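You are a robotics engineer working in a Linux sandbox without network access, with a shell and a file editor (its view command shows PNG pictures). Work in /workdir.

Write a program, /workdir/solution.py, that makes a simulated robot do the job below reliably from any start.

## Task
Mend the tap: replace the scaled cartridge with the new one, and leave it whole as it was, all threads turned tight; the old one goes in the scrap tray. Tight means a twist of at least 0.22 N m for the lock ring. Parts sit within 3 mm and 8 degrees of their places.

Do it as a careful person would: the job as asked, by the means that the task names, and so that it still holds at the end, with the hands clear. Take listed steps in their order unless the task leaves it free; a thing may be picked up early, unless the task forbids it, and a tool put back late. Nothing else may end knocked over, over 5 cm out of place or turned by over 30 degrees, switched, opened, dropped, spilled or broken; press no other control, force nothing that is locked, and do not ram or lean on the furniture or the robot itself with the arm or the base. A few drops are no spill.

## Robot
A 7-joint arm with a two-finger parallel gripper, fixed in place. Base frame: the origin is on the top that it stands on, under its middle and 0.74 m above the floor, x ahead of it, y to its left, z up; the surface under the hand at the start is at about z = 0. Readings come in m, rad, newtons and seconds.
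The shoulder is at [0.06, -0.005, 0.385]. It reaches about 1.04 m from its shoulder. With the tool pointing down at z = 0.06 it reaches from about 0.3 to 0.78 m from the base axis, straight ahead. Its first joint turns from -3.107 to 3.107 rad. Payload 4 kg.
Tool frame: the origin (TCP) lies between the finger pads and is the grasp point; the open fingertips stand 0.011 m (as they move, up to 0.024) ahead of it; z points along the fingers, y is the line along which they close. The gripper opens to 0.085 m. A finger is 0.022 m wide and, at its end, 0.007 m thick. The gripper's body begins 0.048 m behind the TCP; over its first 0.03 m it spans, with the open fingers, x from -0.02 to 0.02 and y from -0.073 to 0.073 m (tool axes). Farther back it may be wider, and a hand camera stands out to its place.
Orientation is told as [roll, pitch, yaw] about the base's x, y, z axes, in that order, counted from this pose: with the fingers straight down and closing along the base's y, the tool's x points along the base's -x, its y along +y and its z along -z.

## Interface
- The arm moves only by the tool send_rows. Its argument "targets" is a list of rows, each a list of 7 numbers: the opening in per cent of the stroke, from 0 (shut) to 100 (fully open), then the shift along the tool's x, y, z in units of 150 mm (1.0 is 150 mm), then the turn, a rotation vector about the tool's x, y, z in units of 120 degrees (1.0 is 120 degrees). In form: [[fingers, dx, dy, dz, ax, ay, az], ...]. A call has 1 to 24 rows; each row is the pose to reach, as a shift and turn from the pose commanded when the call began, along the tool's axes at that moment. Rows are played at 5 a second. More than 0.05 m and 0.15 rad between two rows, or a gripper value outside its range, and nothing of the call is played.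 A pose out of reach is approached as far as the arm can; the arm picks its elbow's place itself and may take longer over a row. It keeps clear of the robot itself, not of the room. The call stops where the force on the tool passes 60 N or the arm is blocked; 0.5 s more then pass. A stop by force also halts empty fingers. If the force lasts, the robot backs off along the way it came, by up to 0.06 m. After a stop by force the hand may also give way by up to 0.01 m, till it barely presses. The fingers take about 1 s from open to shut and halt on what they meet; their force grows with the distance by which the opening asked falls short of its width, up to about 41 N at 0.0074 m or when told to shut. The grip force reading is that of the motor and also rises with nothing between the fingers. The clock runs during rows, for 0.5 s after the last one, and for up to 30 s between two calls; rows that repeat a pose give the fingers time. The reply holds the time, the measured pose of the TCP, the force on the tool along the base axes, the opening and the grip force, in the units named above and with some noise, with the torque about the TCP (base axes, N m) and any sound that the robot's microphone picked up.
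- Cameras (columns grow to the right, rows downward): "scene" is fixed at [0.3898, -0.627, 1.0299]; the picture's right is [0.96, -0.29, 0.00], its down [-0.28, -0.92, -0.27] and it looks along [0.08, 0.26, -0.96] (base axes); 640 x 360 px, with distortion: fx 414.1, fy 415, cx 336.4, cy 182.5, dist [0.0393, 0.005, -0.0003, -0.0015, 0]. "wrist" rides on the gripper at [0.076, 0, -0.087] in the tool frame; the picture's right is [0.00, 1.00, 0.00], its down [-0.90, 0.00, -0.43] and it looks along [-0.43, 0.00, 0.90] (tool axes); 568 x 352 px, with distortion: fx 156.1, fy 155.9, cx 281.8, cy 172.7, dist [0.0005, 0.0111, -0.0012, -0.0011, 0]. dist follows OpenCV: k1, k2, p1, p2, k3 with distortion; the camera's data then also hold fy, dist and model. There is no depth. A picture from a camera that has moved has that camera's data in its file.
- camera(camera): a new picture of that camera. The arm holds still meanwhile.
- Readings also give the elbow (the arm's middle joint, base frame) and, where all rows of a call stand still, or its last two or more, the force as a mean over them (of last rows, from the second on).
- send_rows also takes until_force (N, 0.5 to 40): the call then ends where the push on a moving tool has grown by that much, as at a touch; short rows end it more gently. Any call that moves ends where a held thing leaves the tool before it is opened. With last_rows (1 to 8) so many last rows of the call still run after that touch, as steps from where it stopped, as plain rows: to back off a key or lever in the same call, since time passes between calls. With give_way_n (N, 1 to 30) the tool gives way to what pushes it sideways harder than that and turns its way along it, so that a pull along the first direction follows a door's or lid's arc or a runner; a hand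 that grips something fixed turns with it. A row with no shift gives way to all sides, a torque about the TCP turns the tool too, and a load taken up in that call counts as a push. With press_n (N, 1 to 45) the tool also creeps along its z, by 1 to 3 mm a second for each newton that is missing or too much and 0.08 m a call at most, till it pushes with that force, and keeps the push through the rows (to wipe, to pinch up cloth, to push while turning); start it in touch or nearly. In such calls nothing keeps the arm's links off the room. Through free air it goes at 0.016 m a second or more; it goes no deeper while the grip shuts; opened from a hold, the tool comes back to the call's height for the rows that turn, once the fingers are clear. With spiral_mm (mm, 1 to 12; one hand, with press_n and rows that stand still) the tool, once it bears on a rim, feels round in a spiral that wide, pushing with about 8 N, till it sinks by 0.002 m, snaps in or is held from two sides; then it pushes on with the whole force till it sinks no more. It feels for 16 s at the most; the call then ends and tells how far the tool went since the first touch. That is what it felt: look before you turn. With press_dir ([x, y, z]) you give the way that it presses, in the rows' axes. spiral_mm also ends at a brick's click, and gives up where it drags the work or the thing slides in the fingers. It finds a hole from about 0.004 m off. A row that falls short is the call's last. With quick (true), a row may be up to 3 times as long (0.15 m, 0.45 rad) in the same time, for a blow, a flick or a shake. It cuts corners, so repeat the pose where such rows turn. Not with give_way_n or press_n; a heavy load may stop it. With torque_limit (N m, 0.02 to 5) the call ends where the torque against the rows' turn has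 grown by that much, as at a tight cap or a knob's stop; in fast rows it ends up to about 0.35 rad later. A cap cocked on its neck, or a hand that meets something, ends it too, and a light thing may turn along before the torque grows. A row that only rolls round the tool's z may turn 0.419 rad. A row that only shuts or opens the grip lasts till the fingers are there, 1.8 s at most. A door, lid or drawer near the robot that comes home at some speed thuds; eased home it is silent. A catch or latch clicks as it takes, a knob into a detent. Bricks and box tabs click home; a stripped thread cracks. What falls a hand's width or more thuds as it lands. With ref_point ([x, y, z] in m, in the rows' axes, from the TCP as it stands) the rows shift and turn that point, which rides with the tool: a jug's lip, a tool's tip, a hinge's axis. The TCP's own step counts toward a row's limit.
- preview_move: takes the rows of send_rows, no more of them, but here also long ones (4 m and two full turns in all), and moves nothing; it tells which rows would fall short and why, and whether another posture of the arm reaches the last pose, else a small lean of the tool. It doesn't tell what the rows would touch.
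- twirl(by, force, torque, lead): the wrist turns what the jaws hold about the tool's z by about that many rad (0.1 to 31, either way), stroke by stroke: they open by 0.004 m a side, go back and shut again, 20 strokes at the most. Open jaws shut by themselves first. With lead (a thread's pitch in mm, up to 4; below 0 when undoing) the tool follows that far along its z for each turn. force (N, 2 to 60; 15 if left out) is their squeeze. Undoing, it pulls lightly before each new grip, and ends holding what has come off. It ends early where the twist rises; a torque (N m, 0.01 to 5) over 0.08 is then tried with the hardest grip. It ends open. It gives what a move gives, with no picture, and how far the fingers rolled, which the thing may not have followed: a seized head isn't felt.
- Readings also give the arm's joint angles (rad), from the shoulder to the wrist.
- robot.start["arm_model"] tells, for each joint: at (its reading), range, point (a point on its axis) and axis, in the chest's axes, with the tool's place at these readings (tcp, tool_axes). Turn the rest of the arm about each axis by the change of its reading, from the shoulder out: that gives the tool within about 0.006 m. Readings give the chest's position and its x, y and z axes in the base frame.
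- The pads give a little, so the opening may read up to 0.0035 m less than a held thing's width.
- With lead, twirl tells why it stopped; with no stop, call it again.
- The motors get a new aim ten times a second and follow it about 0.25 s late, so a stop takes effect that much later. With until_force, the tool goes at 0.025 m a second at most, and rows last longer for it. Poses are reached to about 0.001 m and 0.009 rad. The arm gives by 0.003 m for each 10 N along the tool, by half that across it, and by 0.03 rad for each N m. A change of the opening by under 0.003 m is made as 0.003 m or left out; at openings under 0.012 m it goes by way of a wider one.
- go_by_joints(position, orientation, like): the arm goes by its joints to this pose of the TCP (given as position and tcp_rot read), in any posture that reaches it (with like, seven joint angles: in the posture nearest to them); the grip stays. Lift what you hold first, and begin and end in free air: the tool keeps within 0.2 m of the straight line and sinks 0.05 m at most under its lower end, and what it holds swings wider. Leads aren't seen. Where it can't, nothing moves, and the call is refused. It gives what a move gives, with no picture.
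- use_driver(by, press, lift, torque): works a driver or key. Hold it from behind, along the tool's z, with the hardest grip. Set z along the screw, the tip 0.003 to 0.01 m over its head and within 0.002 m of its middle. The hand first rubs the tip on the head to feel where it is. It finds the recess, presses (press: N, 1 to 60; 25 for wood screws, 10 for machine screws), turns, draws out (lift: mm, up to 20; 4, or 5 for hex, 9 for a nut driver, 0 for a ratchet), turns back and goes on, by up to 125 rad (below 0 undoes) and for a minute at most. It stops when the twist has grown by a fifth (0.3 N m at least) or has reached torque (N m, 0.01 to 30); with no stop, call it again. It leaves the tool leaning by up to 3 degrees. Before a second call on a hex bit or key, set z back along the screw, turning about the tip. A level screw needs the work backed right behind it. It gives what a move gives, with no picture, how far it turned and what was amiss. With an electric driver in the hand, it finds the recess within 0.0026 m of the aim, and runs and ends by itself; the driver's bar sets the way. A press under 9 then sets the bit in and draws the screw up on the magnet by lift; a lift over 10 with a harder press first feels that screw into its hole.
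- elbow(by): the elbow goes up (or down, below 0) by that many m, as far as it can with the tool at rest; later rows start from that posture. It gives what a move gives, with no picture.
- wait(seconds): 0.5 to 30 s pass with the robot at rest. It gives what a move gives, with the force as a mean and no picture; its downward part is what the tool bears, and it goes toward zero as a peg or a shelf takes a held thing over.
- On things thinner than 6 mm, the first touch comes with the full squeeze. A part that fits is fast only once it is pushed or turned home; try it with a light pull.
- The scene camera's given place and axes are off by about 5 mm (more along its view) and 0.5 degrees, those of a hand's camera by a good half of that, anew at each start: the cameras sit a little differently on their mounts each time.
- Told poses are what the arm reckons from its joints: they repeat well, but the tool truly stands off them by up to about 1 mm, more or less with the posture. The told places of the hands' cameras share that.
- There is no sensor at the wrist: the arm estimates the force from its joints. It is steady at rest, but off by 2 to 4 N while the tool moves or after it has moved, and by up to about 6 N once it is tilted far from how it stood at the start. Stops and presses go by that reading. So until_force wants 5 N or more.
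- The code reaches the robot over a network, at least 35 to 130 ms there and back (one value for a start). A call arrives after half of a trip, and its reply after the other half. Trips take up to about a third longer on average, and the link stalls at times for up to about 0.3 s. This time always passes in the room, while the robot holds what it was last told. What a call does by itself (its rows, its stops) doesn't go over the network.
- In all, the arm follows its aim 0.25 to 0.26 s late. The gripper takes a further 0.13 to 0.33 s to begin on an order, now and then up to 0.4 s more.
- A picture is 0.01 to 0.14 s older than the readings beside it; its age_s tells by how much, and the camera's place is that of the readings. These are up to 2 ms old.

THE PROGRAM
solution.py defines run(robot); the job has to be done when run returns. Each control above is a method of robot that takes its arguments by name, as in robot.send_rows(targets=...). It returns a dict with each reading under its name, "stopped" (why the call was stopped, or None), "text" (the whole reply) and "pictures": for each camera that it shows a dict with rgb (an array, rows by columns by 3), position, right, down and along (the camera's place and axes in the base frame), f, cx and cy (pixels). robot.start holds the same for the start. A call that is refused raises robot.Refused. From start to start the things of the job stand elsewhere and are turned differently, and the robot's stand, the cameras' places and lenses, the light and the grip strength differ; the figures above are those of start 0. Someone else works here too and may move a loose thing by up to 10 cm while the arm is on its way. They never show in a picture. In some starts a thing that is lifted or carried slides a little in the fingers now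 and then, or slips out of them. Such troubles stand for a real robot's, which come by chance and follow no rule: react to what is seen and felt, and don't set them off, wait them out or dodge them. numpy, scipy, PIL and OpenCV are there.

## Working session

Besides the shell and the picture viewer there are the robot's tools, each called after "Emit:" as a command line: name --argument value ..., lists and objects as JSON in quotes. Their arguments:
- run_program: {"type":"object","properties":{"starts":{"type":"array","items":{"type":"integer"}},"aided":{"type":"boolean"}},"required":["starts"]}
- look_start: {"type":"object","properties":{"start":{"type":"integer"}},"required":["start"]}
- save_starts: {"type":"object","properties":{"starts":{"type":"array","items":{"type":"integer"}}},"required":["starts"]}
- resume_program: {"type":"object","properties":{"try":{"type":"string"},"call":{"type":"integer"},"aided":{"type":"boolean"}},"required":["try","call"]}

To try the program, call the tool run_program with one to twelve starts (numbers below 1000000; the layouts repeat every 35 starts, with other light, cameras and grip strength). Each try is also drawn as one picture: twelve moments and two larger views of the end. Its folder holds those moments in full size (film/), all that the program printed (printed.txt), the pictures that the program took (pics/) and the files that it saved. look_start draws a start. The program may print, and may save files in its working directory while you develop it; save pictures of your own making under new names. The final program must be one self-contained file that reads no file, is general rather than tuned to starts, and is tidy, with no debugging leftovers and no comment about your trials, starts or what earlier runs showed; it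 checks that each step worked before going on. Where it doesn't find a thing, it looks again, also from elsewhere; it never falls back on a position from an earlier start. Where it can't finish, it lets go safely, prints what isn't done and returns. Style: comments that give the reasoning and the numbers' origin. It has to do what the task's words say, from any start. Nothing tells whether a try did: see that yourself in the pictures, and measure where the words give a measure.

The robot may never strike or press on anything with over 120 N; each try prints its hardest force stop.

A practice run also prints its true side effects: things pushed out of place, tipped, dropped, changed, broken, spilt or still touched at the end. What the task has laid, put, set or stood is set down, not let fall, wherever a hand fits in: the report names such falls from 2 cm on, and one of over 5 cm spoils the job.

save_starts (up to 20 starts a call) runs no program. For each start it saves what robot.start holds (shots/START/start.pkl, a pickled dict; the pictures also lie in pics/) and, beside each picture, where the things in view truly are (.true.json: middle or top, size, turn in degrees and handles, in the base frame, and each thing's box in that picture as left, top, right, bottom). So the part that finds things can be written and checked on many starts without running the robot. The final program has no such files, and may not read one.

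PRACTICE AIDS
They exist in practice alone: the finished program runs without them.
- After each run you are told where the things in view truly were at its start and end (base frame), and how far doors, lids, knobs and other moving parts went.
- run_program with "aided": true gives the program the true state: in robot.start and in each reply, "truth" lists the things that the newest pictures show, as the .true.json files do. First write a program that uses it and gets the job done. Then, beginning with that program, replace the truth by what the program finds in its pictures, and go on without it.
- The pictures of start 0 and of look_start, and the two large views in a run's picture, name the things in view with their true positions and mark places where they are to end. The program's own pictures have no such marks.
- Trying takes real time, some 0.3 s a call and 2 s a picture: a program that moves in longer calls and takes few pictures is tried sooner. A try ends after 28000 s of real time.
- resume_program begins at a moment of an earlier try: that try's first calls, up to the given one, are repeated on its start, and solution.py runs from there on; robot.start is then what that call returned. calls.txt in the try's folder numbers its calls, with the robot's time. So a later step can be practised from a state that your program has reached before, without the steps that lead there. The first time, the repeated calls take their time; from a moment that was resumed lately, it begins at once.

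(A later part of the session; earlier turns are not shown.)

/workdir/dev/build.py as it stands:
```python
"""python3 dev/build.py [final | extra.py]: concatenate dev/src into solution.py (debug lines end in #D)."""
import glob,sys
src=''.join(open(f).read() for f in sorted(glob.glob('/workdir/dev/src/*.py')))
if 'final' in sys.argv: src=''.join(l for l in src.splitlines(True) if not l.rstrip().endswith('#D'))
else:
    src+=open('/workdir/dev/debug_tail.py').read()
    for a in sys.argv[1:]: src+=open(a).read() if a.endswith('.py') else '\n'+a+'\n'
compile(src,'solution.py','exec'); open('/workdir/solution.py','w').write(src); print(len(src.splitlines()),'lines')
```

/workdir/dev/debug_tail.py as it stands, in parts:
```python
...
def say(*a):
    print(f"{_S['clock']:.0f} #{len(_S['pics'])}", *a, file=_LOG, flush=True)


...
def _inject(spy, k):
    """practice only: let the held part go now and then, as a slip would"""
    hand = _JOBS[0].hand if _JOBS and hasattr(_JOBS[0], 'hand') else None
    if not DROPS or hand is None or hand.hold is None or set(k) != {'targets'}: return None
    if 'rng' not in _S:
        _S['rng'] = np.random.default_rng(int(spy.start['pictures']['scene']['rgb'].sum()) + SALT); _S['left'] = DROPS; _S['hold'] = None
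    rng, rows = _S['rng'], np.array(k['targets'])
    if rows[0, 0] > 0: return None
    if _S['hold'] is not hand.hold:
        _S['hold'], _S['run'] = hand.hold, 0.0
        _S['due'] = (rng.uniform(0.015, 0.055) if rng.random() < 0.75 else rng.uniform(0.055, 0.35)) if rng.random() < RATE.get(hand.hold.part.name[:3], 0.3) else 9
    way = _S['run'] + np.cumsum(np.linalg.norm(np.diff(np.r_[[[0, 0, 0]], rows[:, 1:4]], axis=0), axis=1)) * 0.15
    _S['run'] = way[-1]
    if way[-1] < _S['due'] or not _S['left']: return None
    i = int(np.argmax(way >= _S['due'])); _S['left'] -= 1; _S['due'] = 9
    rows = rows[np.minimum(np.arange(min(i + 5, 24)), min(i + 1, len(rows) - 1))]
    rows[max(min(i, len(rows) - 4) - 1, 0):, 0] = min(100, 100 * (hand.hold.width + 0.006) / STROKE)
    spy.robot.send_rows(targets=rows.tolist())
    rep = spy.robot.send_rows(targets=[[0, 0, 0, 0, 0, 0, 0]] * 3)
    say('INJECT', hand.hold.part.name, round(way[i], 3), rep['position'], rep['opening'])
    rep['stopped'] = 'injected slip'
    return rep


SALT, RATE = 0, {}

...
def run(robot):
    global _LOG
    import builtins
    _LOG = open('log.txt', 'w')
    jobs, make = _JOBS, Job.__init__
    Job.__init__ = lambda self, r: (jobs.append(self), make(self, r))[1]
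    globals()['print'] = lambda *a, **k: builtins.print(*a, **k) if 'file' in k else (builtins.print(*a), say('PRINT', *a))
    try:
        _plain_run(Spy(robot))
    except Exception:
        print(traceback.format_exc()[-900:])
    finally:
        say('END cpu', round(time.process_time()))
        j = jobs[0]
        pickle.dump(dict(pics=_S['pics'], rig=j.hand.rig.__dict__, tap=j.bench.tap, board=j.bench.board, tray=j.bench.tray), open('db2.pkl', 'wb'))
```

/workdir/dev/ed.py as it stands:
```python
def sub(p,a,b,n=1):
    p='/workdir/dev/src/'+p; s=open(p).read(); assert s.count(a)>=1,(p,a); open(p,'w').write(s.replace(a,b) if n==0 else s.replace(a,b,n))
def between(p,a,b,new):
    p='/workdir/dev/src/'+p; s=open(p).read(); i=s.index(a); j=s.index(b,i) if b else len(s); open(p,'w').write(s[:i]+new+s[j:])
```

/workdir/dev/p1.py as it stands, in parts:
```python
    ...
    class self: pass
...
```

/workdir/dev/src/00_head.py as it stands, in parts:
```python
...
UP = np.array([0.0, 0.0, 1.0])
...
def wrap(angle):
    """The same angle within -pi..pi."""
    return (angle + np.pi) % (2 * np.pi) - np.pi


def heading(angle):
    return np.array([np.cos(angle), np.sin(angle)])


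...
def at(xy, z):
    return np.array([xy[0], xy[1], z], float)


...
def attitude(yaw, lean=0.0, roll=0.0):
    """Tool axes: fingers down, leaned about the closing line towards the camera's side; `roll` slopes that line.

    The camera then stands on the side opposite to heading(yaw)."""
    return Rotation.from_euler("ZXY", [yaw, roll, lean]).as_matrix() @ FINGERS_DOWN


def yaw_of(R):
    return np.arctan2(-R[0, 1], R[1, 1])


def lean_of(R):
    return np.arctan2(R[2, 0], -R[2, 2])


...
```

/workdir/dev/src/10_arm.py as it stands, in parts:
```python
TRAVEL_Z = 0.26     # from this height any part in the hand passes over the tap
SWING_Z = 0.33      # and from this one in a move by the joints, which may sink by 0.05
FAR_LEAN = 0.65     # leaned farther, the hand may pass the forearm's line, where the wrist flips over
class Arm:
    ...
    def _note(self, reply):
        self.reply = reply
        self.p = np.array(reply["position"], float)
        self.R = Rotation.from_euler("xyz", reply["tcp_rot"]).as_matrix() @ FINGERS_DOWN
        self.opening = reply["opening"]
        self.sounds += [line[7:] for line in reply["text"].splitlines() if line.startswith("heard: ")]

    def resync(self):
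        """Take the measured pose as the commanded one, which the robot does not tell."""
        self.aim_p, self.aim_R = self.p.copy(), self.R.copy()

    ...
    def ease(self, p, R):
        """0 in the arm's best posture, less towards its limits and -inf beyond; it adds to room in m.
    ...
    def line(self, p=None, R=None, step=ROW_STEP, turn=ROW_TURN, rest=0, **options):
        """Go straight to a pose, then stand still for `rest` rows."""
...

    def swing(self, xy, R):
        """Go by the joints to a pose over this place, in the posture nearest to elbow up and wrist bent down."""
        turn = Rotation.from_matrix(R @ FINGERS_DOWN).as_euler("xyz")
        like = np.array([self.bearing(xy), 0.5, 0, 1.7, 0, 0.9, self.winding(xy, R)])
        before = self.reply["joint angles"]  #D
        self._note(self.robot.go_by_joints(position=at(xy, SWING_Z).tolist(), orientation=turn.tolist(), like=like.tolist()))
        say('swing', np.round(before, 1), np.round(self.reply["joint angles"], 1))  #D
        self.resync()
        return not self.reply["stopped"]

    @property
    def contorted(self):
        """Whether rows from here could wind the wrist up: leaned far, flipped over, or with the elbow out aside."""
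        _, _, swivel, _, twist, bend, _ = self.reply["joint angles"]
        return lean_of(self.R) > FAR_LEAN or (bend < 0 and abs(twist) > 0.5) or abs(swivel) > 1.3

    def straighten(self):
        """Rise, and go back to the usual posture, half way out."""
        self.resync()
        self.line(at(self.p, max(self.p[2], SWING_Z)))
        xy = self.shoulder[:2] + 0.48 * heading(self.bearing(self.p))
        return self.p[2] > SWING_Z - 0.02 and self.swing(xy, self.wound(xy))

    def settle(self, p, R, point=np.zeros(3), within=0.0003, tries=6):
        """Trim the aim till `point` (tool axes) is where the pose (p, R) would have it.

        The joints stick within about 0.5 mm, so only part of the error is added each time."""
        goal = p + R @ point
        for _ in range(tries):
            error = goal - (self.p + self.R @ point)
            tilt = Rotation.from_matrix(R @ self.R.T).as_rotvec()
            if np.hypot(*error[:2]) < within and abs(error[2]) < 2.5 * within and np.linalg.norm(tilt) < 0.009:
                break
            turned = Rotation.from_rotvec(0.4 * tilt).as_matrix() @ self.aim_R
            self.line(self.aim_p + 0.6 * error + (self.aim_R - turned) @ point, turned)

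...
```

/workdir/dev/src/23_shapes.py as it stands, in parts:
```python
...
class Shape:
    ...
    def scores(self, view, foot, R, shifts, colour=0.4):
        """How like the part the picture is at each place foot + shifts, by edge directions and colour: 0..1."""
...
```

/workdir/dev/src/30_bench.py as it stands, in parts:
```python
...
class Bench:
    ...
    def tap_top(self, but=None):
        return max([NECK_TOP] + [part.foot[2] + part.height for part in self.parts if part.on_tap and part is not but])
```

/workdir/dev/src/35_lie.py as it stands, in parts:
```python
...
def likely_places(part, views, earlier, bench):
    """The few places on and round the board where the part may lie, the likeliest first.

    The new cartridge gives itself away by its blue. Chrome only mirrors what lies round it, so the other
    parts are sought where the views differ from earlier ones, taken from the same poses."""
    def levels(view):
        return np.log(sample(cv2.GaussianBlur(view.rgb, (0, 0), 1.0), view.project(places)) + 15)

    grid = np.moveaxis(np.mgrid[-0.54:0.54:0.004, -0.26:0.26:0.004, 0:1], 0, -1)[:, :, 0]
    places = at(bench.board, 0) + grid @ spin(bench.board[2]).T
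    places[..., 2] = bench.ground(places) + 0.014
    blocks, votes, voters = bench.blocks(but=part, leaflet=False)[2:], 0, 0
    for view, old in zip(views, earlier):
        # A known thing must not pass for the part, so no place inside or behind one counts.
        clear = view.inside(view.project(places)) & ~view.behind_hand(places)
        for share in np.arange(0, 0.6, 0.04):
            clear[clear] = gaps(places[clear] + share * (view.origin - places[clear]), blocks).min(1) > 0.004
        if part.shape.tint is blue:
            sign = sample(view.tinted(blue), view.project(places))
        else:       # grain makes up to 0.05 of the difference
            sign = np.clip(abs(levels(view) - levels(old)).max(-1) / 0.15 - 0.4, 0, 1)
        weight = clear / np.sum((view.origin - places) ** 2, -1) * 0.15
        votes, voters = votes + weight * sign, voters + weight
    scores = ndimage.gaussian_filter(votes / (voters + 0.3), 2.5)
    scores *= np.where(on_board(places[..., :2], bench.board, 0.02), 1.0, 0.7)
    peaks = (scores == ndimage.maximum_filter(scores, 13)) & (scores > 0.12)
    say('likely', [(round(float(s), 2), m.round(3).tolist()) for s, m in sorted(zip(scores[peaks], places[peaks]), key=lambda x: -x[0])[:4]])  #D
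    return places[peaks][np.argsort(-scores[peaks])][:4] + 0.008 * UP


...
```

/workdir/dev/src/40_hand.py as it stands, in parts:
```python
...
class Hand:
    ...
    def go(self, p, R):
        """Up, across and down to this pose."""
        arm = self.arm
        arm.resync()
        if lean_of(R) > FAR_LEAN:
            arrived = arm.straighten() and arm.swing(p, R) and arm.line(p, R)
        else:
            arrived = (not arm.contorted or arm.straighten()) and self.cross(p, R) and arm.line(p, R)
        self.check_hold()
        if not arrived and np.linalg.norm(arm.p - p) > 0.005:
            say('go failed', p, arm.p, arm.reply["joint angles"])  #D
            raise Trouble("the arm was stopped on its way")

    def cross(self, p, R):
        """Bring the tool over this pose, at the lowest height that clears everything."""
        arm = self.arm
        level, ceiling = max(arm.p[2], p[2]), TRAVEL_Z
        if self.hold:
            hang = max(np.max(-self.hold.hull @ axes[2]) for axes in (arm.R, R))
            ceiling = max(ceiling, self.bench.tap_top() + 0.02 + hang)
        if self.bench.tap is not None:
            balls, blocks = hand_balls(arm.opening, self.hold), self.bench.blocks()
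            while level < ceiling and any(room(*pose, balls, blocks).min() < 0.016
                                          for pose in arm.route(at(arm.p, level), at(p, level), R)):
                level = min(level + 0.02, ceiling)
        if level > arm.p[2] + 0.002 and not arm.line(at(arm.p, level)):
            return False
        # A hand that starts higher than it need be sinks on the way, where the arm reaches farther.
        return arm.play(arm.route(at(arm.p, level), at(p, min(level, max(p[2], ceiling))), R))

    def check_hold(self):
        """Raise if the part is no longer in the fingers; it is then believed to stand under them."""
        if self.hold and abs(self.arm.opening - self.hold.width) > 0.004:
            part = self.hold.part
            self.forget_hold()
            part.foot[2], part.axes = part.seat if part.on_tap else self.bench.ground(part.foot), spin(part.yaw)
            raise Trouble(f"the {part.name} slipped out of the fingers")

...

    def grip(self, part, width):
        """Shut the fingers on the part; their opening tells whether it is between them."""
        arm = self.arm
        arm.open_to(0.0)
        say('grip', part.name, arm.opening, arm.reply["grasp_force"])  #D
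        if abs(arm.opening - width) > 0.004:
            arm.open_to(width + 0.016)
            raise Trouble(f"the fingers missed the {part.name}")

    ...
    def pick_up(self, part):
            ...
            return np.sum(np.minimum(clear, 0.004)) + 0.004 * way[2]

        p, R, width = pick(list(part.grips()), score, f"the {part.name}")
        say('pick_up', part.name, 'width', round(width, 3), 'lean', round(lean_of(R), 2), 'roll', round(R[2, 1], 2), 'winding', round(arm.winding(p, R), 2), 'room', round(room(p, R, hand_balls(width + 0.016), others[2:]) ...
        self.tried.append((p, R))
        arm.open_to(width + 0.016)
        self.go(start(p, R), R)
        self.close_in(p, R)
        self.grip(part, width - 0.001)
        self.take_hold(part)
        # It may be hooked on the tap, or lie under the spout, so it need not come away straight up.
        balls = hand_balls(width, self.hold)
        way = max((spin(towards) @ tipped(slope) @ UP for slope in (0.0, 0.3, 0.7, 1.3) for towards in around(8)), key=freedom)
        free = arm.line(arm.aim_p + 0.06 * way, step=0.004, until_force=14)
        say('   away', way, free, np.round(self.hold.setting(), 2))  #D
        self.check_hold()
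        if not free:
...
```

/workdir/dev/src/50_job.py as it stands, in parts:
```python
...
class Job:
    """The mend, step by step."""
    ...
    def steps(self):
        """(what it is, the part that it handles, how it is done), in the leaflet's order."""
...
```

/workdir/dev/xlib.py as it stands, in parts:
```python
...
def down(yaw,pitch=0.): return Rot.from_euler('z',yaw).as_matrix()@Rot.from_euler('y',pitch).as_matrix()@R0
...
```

```bash
cd /workdir; python3 dev/sum3.py runs/029_start{2,4,5,6} | cut -c1-135 | grep -v "truth scaled\|truth lock ring.* 0$" | head -130; python3 dev/sum3.py runs/029_start8 | cut -c1-135 | head -22; grep -h likely runs/029*/log.txt | grep "#1[34]" | cut -c1-100
```

```text
== 2
108 #19 INJECT lever 0.275 [-0.095, -0.392, 0.231] 0.0
114 #19 <the lever slipped>
123 #20 truth tap lever [-0.17, -0.478, 0.024] -17.0 180
142 #25 likely [(0.93, [-0.142, -0.481, 0.023]), (0.45, [0.165, -0.433, 0.023]), (0.45, [0.181, -0.456, 0.023]), (0.41, [0.105, -0.782,
157 #29 inspect lever score 0.71 middle [-0.169 -0.477 0.025] tilt 179
157 #29 pick_up lever width 0.047 lean -0.41 roll 0.01 winding 0.27 room 0.012
178 #29 away [0. 0. 1.] True [0.11 1.2 0.03]
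178 #29 park lever [-0.168 -0.351 0.037] lean 1.2 winding 1.33 room 0.157
183 #29 swing [-1.9 0.9 0.1 0.7 0.1 1.9 0.3] [-1.9 0.5 0.1 1.5 -0. 1.2 0.]
192 #29 swing [-1.9 0.5 0.1 1.5 -0. 1.2 0.] [-2.9 0.7 -0.1 1.8 -1. 1.5 2.6]
198 #29 stand lever True -1.4
213 #29 swing [-2.9 0.7 -0. 1.8 -1. 1.5 2.6] [-2.2 0.5 0. 1.5 -0. 1.2 0.]
217 #30 truth tap lever [-0.17, -0.394, 0.027] 44.0 88
227 #33 inspect lever score 0.55 middle [-0.171 -0.392 0.028] tilt 91
227 #33 pick_up lever width 0.047 lean -0.15 roll -0.0 winding 1.29 room 0.008
250 #33 away [0. 0. 1.] True [0.24 1.2 0.02]
250 #33 park lever [-0.063 -0.389 0.026] lean 1.2 winding 1.06 room 0.06
256 #33 swing [-2.4 0.4 -0.5 1.6 0.4 1.2 0.9] [-2.1 0.5 0. 1.5 -0. 1.2 0.]
256 #33 <it found no way there; nothing moved>
256 #33 park lever [-0.063 -0.389 0.026] lean 1.2 winding 1.06 room 0.06
257 #33 swing [-2.1 0.5 0. 1.5 -0. 1.2 0.] [-2.1 0.5 0. 1.5 -0. 1.2 0.]
257 #33 <it found no way there; nothing moved>
257 #33 park lever [-0.063 -0.389 0.026] lean 1.2 winding 1.06 room 0.06
259 #33 swing [-2.1 0.5 0. 1.5 -0. 1.2 0.] [-2.1 0.5 0. 1.5 -0. 1.2 0.]
259 #33 <it found no way there; nothing moved>
259 #33 park lever [-0.063 -0.389 0.026] lean 1.2 winding 1.06 room 0.06
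261 #33 swing [-2.1 0.5 0. 1.5 -0. 1.2 0.] [-2.1 0.5 0. 1.5 -0. 1.2 0.]
261 #33 <it found no way there; nothing moved>
261 #33 park lever [-0.063 -0.389 0.026] lean 1.2 winding 1.06 room 0.06
263 #33 swing [-2.1 0.5 0. 1.5 -0. 1.2 0.] [-2.1 0.5 0. 1.5 -0. 1.2 0.]
263 #33 <it found no way there; nothing moved>
263 #33 park lever [-0.063 -0.389 0.026] lean 1.2 winding 1.06 room 0.06
265 #33 swing [-2.1 0.5 0. 1.5 -0. 1.2 0.] [-2.1 0.5 0. 1.5 -0. 1.2 0.]
265 #33 <it found no way there; nothing moved>
265 #33 park lever [-0.063 -0.389 0.026] lean 1.2 winding 1.06 room 0.06
267 #33 swing [-2.1 0.5 0. 1.5 -0. 1.2 0.] [-2.1 0.5 0. 1.5 -0. 1.2 0.]
267 #33 <it found no way there; nothing moved>
267 #33 <take the lever off; take the shroud off; take the lock ring off; put the scaled cart in the tray; put the new cart in; screw t
267 #33 park lever [-0.063 -0.389 0.026] lean 1.2 winding 1.06 room 0.06
268 #33 swing [-2.1 0.5 0. 1.5 -0. 1.2 0.] [-2.1 0.5 0. 1.5 -0. 1.2 0.]
295 #33 END cpu 36
== 4
105 #19 INJECT lever 0.033 [0.098, -0.474, 0.231] 0.033
109 #19 <the lever slipped>
116 #20 truth tap lever [0.074, -0.457, 0.166] -37.0 72
124 #23 inspect lever score 0.57 middle [0.078 -0.453 0.166] tilt 72
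124 #23 pick_up lever width 0.047 lean -0.08 roll 0.0 winding -2.25 room 0.022
150 #23 away [0. 0. 1.] True [0.28 1.18 0.02]
150 #23 park lever [-0.127 -0.294 0.030] lean 1.18 winding 1.34 room 0.05
158 #23 swing [-1.2 0.4 0.5 1.6 -0.3 1.1 -2.] [-1.5 0.5 0. 1.5 -0. 1.2 0.]
158 #23 <it found no way there; nothing moved>
159 #23 park lever [-0.127 -0.294 0.030] lean 1.18 winding 1.34 room 0.05
161 #23 swing [-1.5 0.5 0. 1.5 -0. 1.2 0.] [-1.5 0.5 0. 1.5 -0. 1.2 0.]
161 #23 <it found no way there; nothing moved>
162 #23 park lever [-0.127 -0.294 0.030] lean 1.18 winding 1.34 room 0.05
164 #23 swing [-1.5 0.5 0. 1.5 -0. 1.2 0.] [-1.5 0.5 0. 1.5 -0. 1.2 0.]
164 #23 <it found no way there; nothing moved>
165 #23 park lever [-0.127 -0.294 0.030] lean 1.18 winding 1.34 room 0.05
167 #23 swing [-1.5 0.5 0. 1.5 -0. 1.2 0.] [-1.5 0.5 0. 1.5 -0. 1.2 0.]
174 #23 swing [-1.5 0.5 0. 1.5 -0. 1.2 0.] [-0.6 -1.3 1.7 2. 0.1 0.9 1.6]
180 #23 stand lever True -0.6
196 #23 swing [-0.7 -1.3 1.7 2. 0.1 1. 1.6] [-2.2 0.5 0. 1.5 -0. 1.2 0.]
202 #24 truth tap lever [-0.095, -0.326, 0.024] 134.0 0
226 #29 likely [(0.92, [-0.101, -0.331, 0.023]), (0.26, [-0.013, -0.463, 0.068]), (0.25, [-0.086, -0.422, 0.023]), (0.22, [0.068, -0.32
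246 #33 inspect lever score 0.66 middle [-0.095 -0.326 0.023] tilt 2
445 #38 INJECT lock ring 0.043 [0.098, -0.474, 0.229] 0.0
450 #38 <the lock ring slipped>
465 #42 inspect lock ring score 0.77 middle [0.098 -0.474 0.159] tilt 0
976 #76 END cpu 53
== 5
354 #33 INJECT new cart 0.348 [0.100, -0.500, 0.252] 0.0
358 #33 <the new cart slipped>
365 #34 truth cart [0.141, -0.686, 0.026] -136.0 90
372 #37 inspect new cart score 0.0 middle [0.102 -0.503 0.209] tilt 0
406 #43 likely [(0.65, [0.152, -0.701, 0.023])]
420 #47 inspect new cart score 0.66 middle [0.141 -0.684 0.026] tilt 91
420 #47 pick_up new cart width 0.034 lean -0.41 roll 0.0 winding -2.48 room 0.014
450 #47 <the fingers missed the new cart>
461 #48 truth cart [0.142, -0.685, 0.026] -136.0 90
479 #53 likely [(0.65, [0.152, -0.695, 0.023])]
494 #57 inspect new cart score 0.67 middle [0.142 -0.683 0.025] tilt 90
494 #57 pick_up new cart width 0.012 lean -0.39 roll 0.0 winding -2.45 room 0.018
524 #57 away [0. 0. 1.] False [0.28 1.18 0.07]
524 #57 <the new cart slipped>
536 #58 truth cart [0.144, -0.675, 0.027] 43.0 90
555 #63 likely [(0.63, [0.155, -0.686, 0.023])]
571 #67 inspect new cart score 0.69 middle [0.144 -0.673 0.025] tilt 89
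571 #67 pick_up new cart width 0.034 lean 0.78 roll 0.0 winding 0.63 room 0.006
588 #67 swing [-1.3 0.8 0.3 0.9 -0.2 1.5 0.1] [-1.4 0.5 0. 1.5 -0. 1.2 0.]
592 #67 swing [-1.4 0.5 0. 1.5 -0. 1.2 0.] [-2.1 0.7 -0.6 1.6 -0.5 0.5 1.3]
592 #67 wrist flip True [-2.203, 1.292, -0.761, 1.637, -0.321, -0.003, 1.555]
604 #67 wrist flip False [-2.124, 1.211, -0.726, 1.597, -0.346, 0.047, 1.473]
608 #67 away [0. 0. 1.] True [0.26 -0.52 0.05]
608 #67 park new cart [-0.029 -0.339 0.060] lean -0.52 winding -2.09 room 0.035
608 #67 INJECT new cart 0.078 [0.137, -0.664, 0.213] 0.0
612 #67 <the new cart slipped>
620 #67 swing [-2. 0.7 -0.5 1.5 -0.5 0.5 1.2] [-1.5 0.5 -0. 1.5 0. 1.2 -0.]
623 #68 truth cart [0.141, -0.646, 0.028] 33.0 90
642 #73 likely [(0.69, [0.149, -0.664, 0.023])]
658 #77 inspect new cart score 0.69 middle [0.140 -0.646 0.026] tilt 88
658 #77 pick_up new cart width 0.012 lean -0.03 roll -0.0 winding 0.48 room 0.009
686 #77 away [0. 0. 1.] True [0.15 0. 0.03]
686 #77 park new cart [-0.171 -0.339 0.042] lean 0.0 winding -0.97 room 0.032
696 #77 stand new cart True -0.8
704 #78 truth cart [-0.199, -0.336, 0.028] -90.0 90
714 #81 inspect new cart score 0.69 middle [-0.198 -0.335 0.025] tilt 91
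714 #81 pick_up new cart width 0.034 lean -0.42 roll 0.0 winding 2.21 room 0.038
732 #81 wrist flip True [-1.442, 1.061, 0.695, 2.157, 1.264, -0.197, 0.524]
741 #81 wrist flip False [-1.768, 0.768, 0.225, 2.161, 1.244, 0.251, 0.7]
744 #81 away [0. 0. 1.] True [0.28 1.18 0.04]
744 #81 park new cart [-0.171 -0.339 0.05] lean 1.18 winding 2.17 room 0.008
752 #81 swing [-2.1 0.3 -0.2 1.9 0.6 0.9 1.6] [-2.2 0.5 0.1 1.5 -0. 1.2 0.]
761 #81 swing [-2.2 0.5 0.1 1.5 -0. 1.2 0.] [-2.8 1. -0.5 1.1 -0.4 1.9 2.4]
766 #81 stand new cart True 3.9
782 #81 swing [-2.8 1.1 -0.5 1. -0.4 2. 2.3] [-2.2 0.5 0.1 1.5 -0. 1.2 0.]
788 #82 truth cart [-0.154, -0.34, 0.043] -100.0 0
797 #85 inspect new cart score 0.78 middle [-0.153 -0.34 0.042] tilt 0
1212 #113 END cpu 105
== 6
110 #19 INJECT lever 0.337 [-0.144, -0.352, 0.160] 0.0
113 #19 <the lever slipped>
122 #20 truth tap lever [-0.224, -0.322, 0.024] -94.0 180
144 #25 likely [(0.92, [-0.232, -0.347, 0.023]), (0.42, [-0.013, -0.458, 0.068]), (0.32, [0.033, -0.409, 0.068]), (0.24, [-0.088, -0.41
160 #29 inspect lever score 0.71 middle [-0.225 -0.322 0.025] tilt 179
160 #29 pick_up lever width 0.047 lean -0.4 roll 0.02 winding -1.01 room 0.011
184 #29 away [0. 0. 1.] True [0.12 1.2 0.03]
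184 #29 park lever [-0.203 -0.298 0.036] lean 1.2 winding 1.54 room 0.144
189 #29 swing [-2.3 0.6 0.3 1.3 -0.4 1.5 -0.6] [-2.2 0.5 0.1 1.5 -0. 1.2 0.]
198 #29 swing [-2.2 0.5 0.1 1.5 -0. 1.2 0.] [-3. 0.8 -0. 1.7 -0.9 1.6 2.6]
== 8
100 #19 INJECT lever 0.026 [0.085, -0.492, 0.230] 0.0
104 #19 <the lever slipped>
111 #20 truth tap lever [0.06, -0.475, 0.189] -34.0 0
118 #23 inspect lever score 0.6 middle [0.059 -0.474 0.190] tilt 2
145 #25 INJECT lever 0.033 [0.086, -0.493, 0.231] 0.0
149 #25 !heard: thud
149 #25 <the lever slipped>
155 #26 truth tap lever [-0.145, -1.033, -0.725] -111.0 180
155 #26 truth scaled cart [0.086, -0.494, 0.157] -37.0 0
163 #29 truth lock ring [0.087, -0.493, 0.155] -37.0 0
163 #29 inspect lever score 0.4 middle [0.031 -0.442 0.162] tilt 85
199 #35 likely [(0.37, [0.032, -0.405, 0.068]), (0.36, [-0.01, -0.465, 0.068]), (0.2, [0.114, -0.374, 0.023]), (0.2, [-0.095, -0.437, 0
215 #39 inspect lever score 0.36 middle [0.041 -0.430 0.094] tilt 80
239 #43 inspect lever score 0.39 middle [0.019 -0.457 0.084] tilt 74
266 #47 inspect lever score 0.44 middle [0.146 -0.411 0.027] tilt 83
286 #51 inspect lever score 0.33 middle [-0.049 -0.415 0.033] tilt 91
308 #55 inspect lever score 0.39 middle [0.051 -0.460 0.129] tilt 86
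308 #55 <the lever is nowhere to be seen>
329 #59 inspect lever score 0.39 middle [0.059 -0.472 0.178] tilt 5
366 #65 likely [(0.3, [-0.004, -0.476, 0.068]), (0.3, [0.032, -0.411, 0.068]), (0.26, [0.117, -0.377, 0.023]), (0.24, [0.162, -0.417, 0
381 #69 inspect lever score 0.32 middle [-0.036 -0.456 0.068] tilt 61
55 #13 likely [(0.37, [0.612, -0.473, 0.023])]
61 #14 likely [(0.39, [0.105, -0.615, 0.023])]
59 #13 likely [(0.44, [0.062, -0.69, 0.023])]
61 #13 likely [(0.41, [0.133, -0.711, 0.023])]
58 #13 likely [(0.45, [0.13, -0.684, 0.023])]
59 #13 likely [(0.46, [0.105, -0.678, 0.023])]
56 #13 likely [(0.41, [0.196, -0.62, 0.023])]
65 #14 likely [(0.33, [0.514, -0.009, 0.023])]
```

```bash
cd /workdir; awk '$1>=420 && $1<=525' runs/029_start5/log.txt | grep -v "truth\|likely" | cut -c1-190; python3 dev/sum3.py runs/029_start{0,9,10} | cut -c1-135 | grep -v "truth scaled" | head -70; python3 dev/sum2.py runs/029_start{0,4,5,9,10} | cut -c1-400
```

```text
420 #47 inspect new cartridge [ 0.1522 -0.7006  0.031 ] 0.024 score 0.66 middle [ 0.1419 -0.6848  0.026 ] tilt 91
420 #47 pick_up new cartridge width 0.034 lean -0.41 roll 0.0 winding -2.48 room 0.0142
448 #47 grip new cartridge 0.0376 37.1
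450 #47 PRINT put the new cartridge in: the fingers missed the new cartridge
494 #57 inspect new cartridge [ 0.1522 -0.695   0.031 ] 0.024 score 0.67 middle [ 0.1426 -0.6835  0.0256] tilt 90
494 #57 pick_up new cartridge width 0.012 lean -0.39 roll 0.0 winding -2.45 room 0.0184
522 #57 grip new cartridge 0.0092 38.1
524 #57   !stopped stopped in row 8: the held thing left the tool; the commanded pose is now the measured one
524 #57    away [0. 0. 1.] False [0.28 1.18 0.07]
524 #57 PRINT put the new cartridge in: the new cartridge slipped out of the fingers
== 0
96 #19 INJECT lever 0.026 [0.353, -0.366, 0.231] 0.0
100 #19 <the lever slipped>
107 #20 truth tap lever [0.323, -0.375, 0.189] 16.0 0
114 #23 inspect lever score 0.68 middle [0.322 -0.374 0.188] tilt 0
402 #39 INJECT new cart 0.022 [0.605, -0.479, 0.112] 0.0
406 #39 <the new cart slipped>
415 #40 truth cart [0.612, -0.478, 0.043] 106.0 0
430 #45 likely [(0.37, [0.612, -0.473, 0.023])]
446 #49 inspect new cart score 0.73 middle [0.610 -0.478 0.042] tilt 1
840 #77 END cpu 42
== 9
406 #40 INJECT lock ring 0.065 [0.471, 0.216, 0.130] 0.0
409 #40 <the lock ring slipped>
418 #41 truth lock ring [0.472, 0.216, 0.017] -139.0 0
439 #46 likely [(0.92, [0.516, -0.018, 0.023]), (0.89, [0.47, 0.211, 0.023]), (0.66, [0.604, 0.106, 0.023]), (0.56, [0.398, 0.118, 0.02
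452 #50 inspect lock ring score 0.27 middle [0.490 0.003 0.035] tilt 70
471 #54 inspect lock ring score 0.81 middle [0.471 0.215 0.015] tilt 1
505 #57 INJECT lock ring 0.031 [0.471, 0.215, 0.063] 0.0
510 #57 <the lock ring slipped>
519 #58 truth lock ring [0.471, 0.216, 0.017] -140.0 0
538 #63 likely [(0.92, [0.516, -0.018, 0.023]), (0.89, [0.47, 0.211, 0.023]), (0.7, [0.607, 0.103, 0.023]), (0.63, [0.401, 0.115, 0.027
552 #67 inspect lock ring score 0.26 middle [0.499 -0.008 0.029] tilt 105
570 #71 inspect lock ring score 0.82 middle [0.470 0.215 0.015] tilt 2
926 #91 END cpu 56
== 10
109 #20 INJECT lever 0.052 [0.026, -0.480, 0.250] 0.0
113 #20 <the lever slipped>
120 #21 truth tap lever [0.002, -0.466, 0.166] -37.0 72
128 #24 truth lock ring [0.027, -0.481, 0.155] -35.0 0
128 #24 inspect lever score 0.63 middle [0.002 -0.466 0.165] tilt 72
128 #24 pick_up lever width 0.047 lean -0.08 roll 0.0 winding -2.1 room 0.022
156 #24 away [0. 0. 1.] True [0.28 1.18 0.02]
156 #24 park lever [-0.182 -0.269 0.030] lean 1.18 winding 1.5 room 0.052
163 #24 swing [-1.2 0.5 0.8 1.6 -0.4 1.2 -1.7] [-1.7 0.5 0. 1.5 -0. 1.2 0.]
172 #24 swing [-1.7 0.5 0. 1.5 -0. 1.2 0.] [-3. 0.7 0. 1.9 -0.8 1.6 2.7]
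178 #24 stand lever True -2.1
194 #24 swing [-3. 0.7 0. 1.8 -0.8 1.6 2.7] [-2.4 0.5 0.1 1.5 -0. 1.2 0.]
200 #25 truth tap lever [-0.15, -0.303, 0.024] 134.0 0
210 #28 inspect lever score 0.66 middle [-0.150 -0.302 0.024] tilt 3
390 #33 INJECT lock ring 0.027 [0.026, -0.481, 0.214] 0.0
394 #33 <the lock ring slipped>
402 #34 truth lock ring [0.027, -0.481, 0.16] 85.0 0
410 #37 inspect lock ring score 0.76 middle [0.026 -0.480 0.159] tilt 2
935 #70 END cpu 51
0 | <the lever slipped out of the fingers>; lean new 0.3; <the new cartridge slipped out of the fingers>; lean new 0.3; low new (0.0,0.0) 3.4; nip10:0.58; reg#75 lev sh0.87 x-0.5 z0.1 p2.0 y-0.5; 840s
4 | <the lever slipped out of the fingers>; <it found no way there; nothing moved>; <it found no way there; nothing moved>; <it found no way there; nothing moved>; <the lock ring slipped out of the fingers>; lean new 0.15; nip9:0.56; 976s
5 | meas#22 shr [0.4, 0.39, 0.56] -0.4,-0.2; stand shr 2.1; lean new 0.15; <the new cartridge slipped out of the fingers>; <the fingers missed the new cartridge>; STOP[#57 row 8: the held thing left the tool; the c]; <the new cartridge slipped out of the fingers>; <the new cartridge slipped out of the fingers>; stand new 3.9; nip18:0.09; nip3:0.75; reg#105 shr sh0.82 x0.1 z-2.9 p-0.1 y0.0; reg#111
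9 | survey ?; <the lock ring slipped out of the fingers>; <the lock ring slipped out of the fingers>; nip18:0.19; nip16:0.56; 926s
10 | <the lever slipped out of the fingers>; stand lev -2.1; <the lock ring slipped out of the fingers>; nip18:-0.01; nip18:0.46; nip3:0.70; 935s
```

```bash
cd /workdir; python3 - <<'E'
exec(open('dev/ed.py').read())
between('10_arm.py','    def swing(self','    @property\n    def contorted','')
between('10_arm.py','    def straighten(self','    def settle(','''    def straighten(self):
        """Rise, and go by the joints to the usual posture: half way out, elbow up, wrist bent down."""
        self.line(at(self.p, max(self.p[2], SWING_Z)))
        if self.p[2] < SWING_Z - 0.03:
            return False
        bearing = float(self.bearing(self.p))
        p = at(self.shoulder[:2] + 0.48 * heading(bearing), SWING_Z)
        before = self.reply["joint angles"]  #D
        self._note(self.robot.go_by_joints(position=p.tolist(), orientation=[0.0, 0.0, wrap(bearing + np.pi)],
                                           like=[bearing, 0.5, 0.0, 1.5, 0.0, 1.2, 0.0]))
        say('swing', np.round(before, 1), np.round(self.reply["joint angles"], 1))  #D
        self.resync()
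        return not self.reply["stopped"]

''')
between('40_hand.py','''        if lean_of(R) > FAR_LEAN:
            arrived''','        self.check_hold()','''        arrived = not arm.contorted or arm.straighten()
        if lean_of(R) > FAR_LEAN:       # it leans last, or the wrist might have to come too near the shoulder
            mild = max((attitude(yaw_of(R), lean) for lean in (0.0, 0.3, 0.6)), key=lambda axes: arm.ease(p, axes))
            arrived = arrived and self.cross(at(p, self.ceiling(R)), mild) and arm.line(R=R)
        else:
            arrived = arrived and self.cross(p, R)
        arrived = arrived and arm.line(p, R)
        if lean_of(R) > FAR_LEAN: say('leaned', np.round(arm.reply["joint angles"], 1), arm.reply["elbow"])  #D
''')
between('40_hand.py','    def cross(self','        if self.bench.tap is not None:','''    def ceiling(self, R):
        """A height at which the hand and its load pass over the tap, as they stand and with these axes."""
        if not self.hold:
            return TRAVEL_Z
        hang = max(np.max(-self.hold.hull @ axes[2]) for axes in (self.arm.R, R))
        return max(TRAVEL_Z, self.bench.tap_top() + 0.02 + hang)

    def cross(self, p, R):
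        """Bring the tool over this pose, at the lowest height that clears everything."""
        arm = self.arm
        level, ceiling = max(arm.p[2], p[2]), self.ceiling(R)
''')
sub('40_hand.py','def grip(self, part, width):','def grip(self, part, width, within=0.004):')
sub('40_hand.py','if abs(arm.opening - width) > 0.004:\n            arm.open_to','if abs(arm.opening - width) > within:\n            arm.open_to')
sub('40_hand.py','self.grip(part, width - 0.001)',"self.grip(part, width, 0.0055)      # a cartridge's lug may add 4 mm")
sub('35_lie.py','''    return places[peaks][np.argsort(-scores[peaks])][:4] + 0.008 * UP''','''    far = 0 if part.foot is None else np.linalg.norm(places[peaks][:, :2] - part.foot[:2], axis=1)
    return places[peaks][np.argsort(far - scores[peaks])][:4] + 0.008 * UP''')
s=open('dev/debug_tail.py').read()
s=s.replace("SALT, RATE = 0, {}","SALT, RATE, LAST, EARLY = 0, {}, 99, 0.75").replace("rng.random() < 0.75","rng.random() < EARLY")
s=s.replace("    jobs, make =","    steps = Job.steps\n    Job.steps = lambda self: steps(self)[:LAST]\n    jobs, make =")
open('dev/debug_tail.py','w').write(s)
E
python3 dev/build.py "DROPS=1" "RATE={'lev':1}" "SALT=2" "LAST=3" "EARLY=.5"
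```

```text
2019 lines
```

Emit:
run_program --starts '[2,6,7,9,11,12,13,14,15,17]' --aided true

```text
start 2: the program ran to its end; ended at 295 s after 170 calls; force stops 0; side effects: none; picture: runs/030_start2/film.png
truly, at the start (base frame, m): mixer tap middle [0.098, -0.534, 0.083], turned -42.0 degrees; cartridge middle [0.058, -0.691, 0.043], turned -172.0 degrees; dome shroud middle [0.12, -0.554, 0.158], turned -42.0 degrees; tap lever middle [0.097, -0.532, 0.188], turned -42.0 degrees; scrap tray top [0.225, -0.801, 0.013], turned 13.0 degrees; mixer tap kit board middle [0.101, -0.565, 0.005], turned -46.0 degrees
truly, at the end (base frame, m): mixer tap middle [0.098, -0.534, 0.083], turned -42.0 degrees; cartridge middle [0.058, -0.691, 0.043], turned -172.0 degrees; dome shroud middle [0.12, -0.554, 0.158], turned -42.0 degrees; tap lever middle [-0.089, -0.424, 0.024], turned 48.0 degrees; scaled cartridge middle [0.119, -0.555, 0.157], turned -42.0 degrees; scrap tray top [0.225, -0.801, 0.013], turned 13.0 degrees; mixer tap kit board middle [0.101, -0.565, 0.005], turned -46.0 degrees
take the lever off: the lever slipped out of the fingers
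The tap is mended, and the scaled cartridge stands in the tray.

start 6: the program ran to its end; ended at 313 s after 167 calls; force stops 0; side effects: none; picture: runs/030_start6/film.png
truly, at the start (base frame, m): mixer tap middle [0.054, -0.48, 0.083], turned -48.0 degrees; cartridge middle [0.105, -0.676, 0.043], turned 116.0 degrees; dome shroud middle [0.074, -0.502, 0.158], turned -48.0 degrees; tap lever middle [0.053, -0.478, 0.188], turned -48.0 degrees; scrap tray top [0.296, -0.701, 0.013], turned -43.0 degrees; mixer tap leaflet middle [0.336, -0.325, 0.133], turned -34.0 degrees; mixer tap kit board middle [0.047, -0.498, 0.005], turned -43.0 degrees
truly, at the end (base frame, m): mixer tap middle [0.054, -0.48, 0.083], turned -48.0 degrees; cartridge middle [0.105, -0.676, 0.043], turned 116.0 degrees; dome shroud middle [0.074, -0.502, 0.158], turned -48.0 degrees; tap lever middle [-0.125, -0.337, 0.024], turned 37.0 degrees; scaled cartridge middle [0.073, -0.503, 0.157], turned -48.0 degrees; scrap tray top [0.296, -0.701, 0.013], turned -43.0 degrees; mixer tap kit board middle [0.047, -0.498, 0.005], turned -43.0 degrees
take the lever off: the lever slipped out of the fingers
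The tap is mended, and the scaled cartridge stands in the tray.

start 7: the program ran to its end; ended at 226 s after 123 calls; force stops 0; side effects: none; picture: runs/030_start7/film.png
truly, at the start (base frame, m): mixer tap middle [0.521, -0.047, 0.083], turned 37.0 degrees; cartridge middle [0.678, 0.034, 0.043], turned -150.0 degrees; dome shroud middle [0.545, -0.029, 0.158], turned 37.0 degrees; tap lever middle [0.519, -0.048, 0.188], turned 37.0 degrees; scrap tray top [0.765, 0.257, 0.013], turned 45.0 degrees; mixer tap leaflet middle [0.365, 0.343, 0.133], turned 48.0 degrees
truly, at the end (base frame, m): mixer tap middle [0.521, -0.047, 0.083], turned 37.0 degrees; cartridge middle [0.678, 0.034, 0.043], turned -150.0 degrees; dome shroud middle [0.545, -0.029, 0.158], turned 37.0 degrees; tap lever middle [0.36, -0.211, 0.024], turned -135.0 degrees; scaled cartridge middle [0.546, -0.03, 0.157], turned 37.0 degrees; scrap tray top [0.765, 0.257, 0.013], turned 45.0 degrees; mixer tap kit board middle [0.553, 0.017, 0.005], turned 45.0 degrees
take the lever off: the lever slipped out of the fingers
The tap is mended, and the scaled cartridge stands in the tray.

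start 9: the program ran to its end; ended at 302 s after 178 calls; force stops 0; side effects: none; picture: runs/030_start9/film.png
truly, at the start (base frame, m): mixer tap middle [0.665, -0.154, 0.083], turned 134.0 degrees; cartridge middle [0.512, -0.012, 0.043], turned 143.0 degrees; dome shroud middle [0.644, -0.132, 0.158], turned 134.0 degrees; tap lever middle [0.666, -0.156, 0.188], turned 134.0 degrees; scrap tray top [0.383, 0.134, 0.013], turned 132.0 degrees; scrap tray middle [0.383, 0.134, 0.023], turned 132.0 degrees
truly, at the end (base frame, m): mixer tap middle [0.665, -0.154, 0.083], turned 134.0 degrees; cartridge middle [0.512, -0.012, 0.043], turned 143.0 degrees; dome shroud middle [0.644, -0.132, 0.158], turned 134.0 degrees; tap lever middle [0.622, 0.024, 0.024], turned 146.0 degrees; scaled cartridge middle [0.645, -0.131, 0.157], turned 134.0 degrees; scrap tray top [0.383, 0.134, 0.013], turned 132.0 degrees; scrap tray middle [0.383, 0.134, 0.023], turned 132.0 degrees; mixer tap kit board middle [0.613, -0.088, 0.005], turned 132.0 degrees; mixer tap leaflet middle [0.375, -0.29, 0.133], turned 142.0 degrees
take the lever off: the lever slipped out of the fingers
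The tap is mended, and the scaled cartridge stands in the tray.

start 11: the program ran to its end; ended at 297 s after 168 calls; force stops 0; side effects: none; picture: runs/030_start11/film.png
truly, at the start (base frame, m): mixer tap middle [0.174, -0.338, 0.083], turned -11.0 degrees; cartridge middle [0.404, -0.394, 0.043], turned 126.0 degrees; dome shroud middle [0.204, -0.344, 0.158], turned -11.0 degrees; tap lever middle [0.172, -0.338, 0.188], turned -11.0 degrees; scrap tray top [0.582, -0.294, 0.013], turned 1.0 degrees; mixer tap kit board middle [0.263, -0.32, 0.005], turned 1.0 degrees
truly, at the end (base frame, m): mixer tap middle [0.174, -0.338, 0.083], turned -11.0 degrees; cartridge middle [0.404, -0.394, 0.043], turned 126.0 degrees; dome shroud middle [0.204, -0.344, 0.158], turned -11.0 degrees; tap lever middle [-0.051, -0.344, 0.024], turned -127.0 degrees; scaled cartridge middle [0.203, -0.345, 0.157], turned -11.0 degrees; scrap tray top [0.582, -0.294, 0.013], turned 1.0 degrees; mixer tap kit board middle [0.263, -0.32, 0.005], turned 1.0 degrees
take the lever off: the lever slipped out of the fingers
The tap is mended, and the scaled cartridge stands in the tray.

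start 12: the program ran to its end; ended at 323 s after 192 calls; force stops 0; side effects: none; picture: runs/030_start12/film.png
truly, at the start (base frame, m): mixer tap middle [0.006, -0.524, 0.083], turned -55.0 degrees; cartridge middle [0.152, -0.643, 0.043], turned -158.0 degrees; dome shroud middle [0.023, -0.549, 0.158], turned -55.0 degrees; tap lever middle [0.005, -0.522, 0.188], turned -55.0 degrees; scrap tray top [0.082, -0.765, 0.013], turned 136.0 degrees; mixer tap leaflet middle [0.329, -0.389, 0.133], turned -28.0 degrees; mixer tap kit board middle [0.0, -0.542, 0.005], turned -46.0 degrees
truly, at the end (base frame, m): mixer tap middle [0.006, -0.524, 0.083], turned -55.0 degrees; cartridge middle [0.152, -0.643, 0.043], turned -158.0 degrees; dome shroud middle [0.023, -0.549, 0.158], turned -55.0 degrees; tap lever middle [-0.167, -0.368, 0.024], turned 33.0 degrees; scaled cartridge middle [0.022, -0.55, 0.157], turned -55.0 degrees; scrap tray top [0.082, -0.765, 0.013], turned 136.0 degrees; mixer tap kit board middle [0.0, -0.542, 0.005], turned -46.0 degrees
take the lever off: the lever slipped out of the fingers
take the lever off: it found no way there; nothing moved
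The tap is mended, and the scaled cartridge stands in the tray.

start 13: the program ran to its end; ended at 527 s after 349 calls; force stops 0; side effects: none; picture: runs/030_start13/film.png
truly, at the start (base frame, m): mixer tap middle [0.02, -0.563, 0.083], turned -48.0 degrees; cartridge middle [0.011, -0.732, 0.043], turned 121.0 degrees; dome shroud middle [0.041, -0.585, 0.158], turned -48.0 degrees; tap lever middle [0.019, -0.561, 0.188], turned -48.0 degrees; scrap tray top [0.246, -0.736, 0.013], turned -46.0 degrees; mixer tap leaflet middle [0.213, -0.299, 0.133], turned -37.0 degrees
truly, at the end (base frame, m): mixer tap middle [0.02, -0.563, 0.083], turned -48.0 degrees; cartridge middle [0.011, -0.732, 0.043], turned 121.0 degrees; dome shroud middle [0.041, -0.585, 0.158], turned -48.0 degrees; tap lever middle [-0.081, -0.493, 0.055], turned -98.0 degrees; scaled cartridge middle [0.039, -0.586, 0.157], turned -48.0 degrees; scrap tray top [0.246, -0.736, 0.013], turned -46.0 degrees; mixer tap kit board middle [0.01, -0.519, 0.005], turned -46.0 degrees; mixer tap leaflet middle [0.213, -0.299, 0.133], turned -37.0 degrees
take the lever off: the lever slipped out of the fingers
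take the lever off: the hand cannot get at the lever
take the lever off: the hand cannot get at the lever
take the lever off: the hand cannot get at the lever
take the lever off: the hand cannot get at the lever
take the lever off: the hand cannot get at the lever
take the lever off: the hand cannot get at the lever
take the lever off: the hand cannot get at the lever
Not done: take the lever off.

start 14: the program ran to its end; ended at 605 s after 330 calls; force stops 0; side effects: none; picture: runs/030_start14/film.png
truly, at the start (base frame, m): mixer tap middle [0.279, -0.318, 0.083], turned 13.0 degrees; cartridge middle [0.524, -0.402, 0.043], turned -120.0 degrees; dome shroud middle [0.309, -0.311, 0.158], turned 13.0 degrees; tap lever middle [0.277, -0.318, 0.188], turned 13.0 degrees; scrap tray top [0.542, -0.292, 0.013], turned 95.0 degrees; mixer tap leaflet middle [0.397, 0.031, 0.133], turned 6.0 degrees; scrap tray middle [0.542, -0.292, 0.023], turned 95.0 degrees
truly, at the end (base frame, m): mixer tap middle [0.279, -0.318, 0.083], turned 13.0 degrees; cartridge middle [0.524, -0.402, 0.043], turned -120.0 degrees; dome shroud middle [0.309, -0.311, 0.158], turned 13.0 degrees; tap lever middle [-0.025, -0.386, 0.024], turned 135.0 degrees; scaled cartridge middle [0.309, -0.312, 0.157], turned 13.0 degrees; scrap tray top [0.542, -0.292, 0.013], turned 95.0 degrees; mixer tap kit board middle [0.309, -0.307, 0.005], turned 0.0 degrees
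take the lever off: the lever slipped out of the fingers
take the lever off: the fingers missed the lever
take the lever off: the fingers missed the lever
The tap is mended, and the scaled cartridge stands in the tray.

start 15: the program ran to its end; ended at 555 s after 338 calls; force stops 0; side effects: none; picture: runs/030_start15/film.png
truly, at the start (base frame, m): mixer tap middle [0.037, -0.452, 0.083], turned -34.0 degrees; cartridge middle [0.129, -0.677, 0.043], turned 140.0 degrees; dome shroud middle [0.062, -0.468, 0.158], turned -34.0 degrees; tap lever middle [0.035, -0.45, 0.188], turned -34.0 degrees; scrap tray top [0.19, -0.586, 0.013], turned -46.0 degrees; mixer tap kit board middle [0.026, -0.416, 0.005], turned -44.0 degrees; scrap tray middle [0.19, -0.586, 0.023], turned -46.0 degrees
truly, at the end (base frame, m): mixer tap middle [0.037, -0.452, 0.083], turned -34.0 degrees; cartridge middle [0.129, -0.677, 0.043], turned 140.0 degrees; dome shroud middle [0.062, -0.468, 0.158], turned -34.0 degrees; tap lever middle [0.278, -0.386, 0.015], turned 150.0 degrees; scaled cartridge middle [0.061, -0.469, 0.157], turned -34.0 degrees; scrap tray top [0.19, -0.586, 0.013], turned -46.0 degrees; mixer tap leaflet middle [0.285, -0.244, 0.133], turned -35.0 degrees; mixer tap kit board middle [0.026, -0.416, 0.005], turned -44.0 degrees; scrap tray middle [0.19, -0.586, 0.023], turned -46.0 degrees
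take the lever off: the lever slipped out of the fingers
take the lever off: the hand cannot get at the lever
take the lever off: the hand cannot get at the lever
take the lever off: the hand cannot get at the lever
take the lever off: the hand cannot get at the lever
take the lever off: the hand cannot get at the lever
take the lever off: the hand cannot get at the lever
take the lever off: the hand cannot get at the lever
Not done: take the lever off.

start 17: the program ran to its end; ended at 318 s after 178 calls; force stops 0; side effects: none; picture: runs/030_start17/film.png
truly, at the start (base frame, m): mixer tap middle [0.335, -0.391, 0.083], turned 10.0 degrees; cartridge middle [0.603, -0.483, 0.043], turned 84.0 degrees; dome shroud middle [0.365, -0.386, 0.158], turned 10.0 degrees; tap lever middle [0.333, -0.392, 0.188], turned 10.0 degrees; scrap tray top [0.735, -0.361, 0.013], turned 1.0 degrees; mixer tap leaflet middle [0.443, -0.054, 0.133], turned 10.0 degrees
truly, at the end (base frame, m): mixer tap middle [0.335, -0.391, 0.083], turned 10.0 degrees; cartridge middle [0.603, -0.483, 0.043], turned 84.0 degrees; dome shroud middle [0.365, -0.386, 0.158], turned 10.0 degrees; tap lever middle [0.126, -0.486, 0.024], turned 81.0 degrees; scaled cartridge middle [0.365, -0.387, 0.157], turned 10.0 degrees; scrap tray top [0.735, -0.361, 0.013], turned 1.0 degrees; mixer tap kit board middle [0.416, -0.387, 0.005], turned 1.0 degrees
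take the lever off: the lever slipped out of the fingers
The tap is mended, and the scaled cartridge stands in the tray.
```

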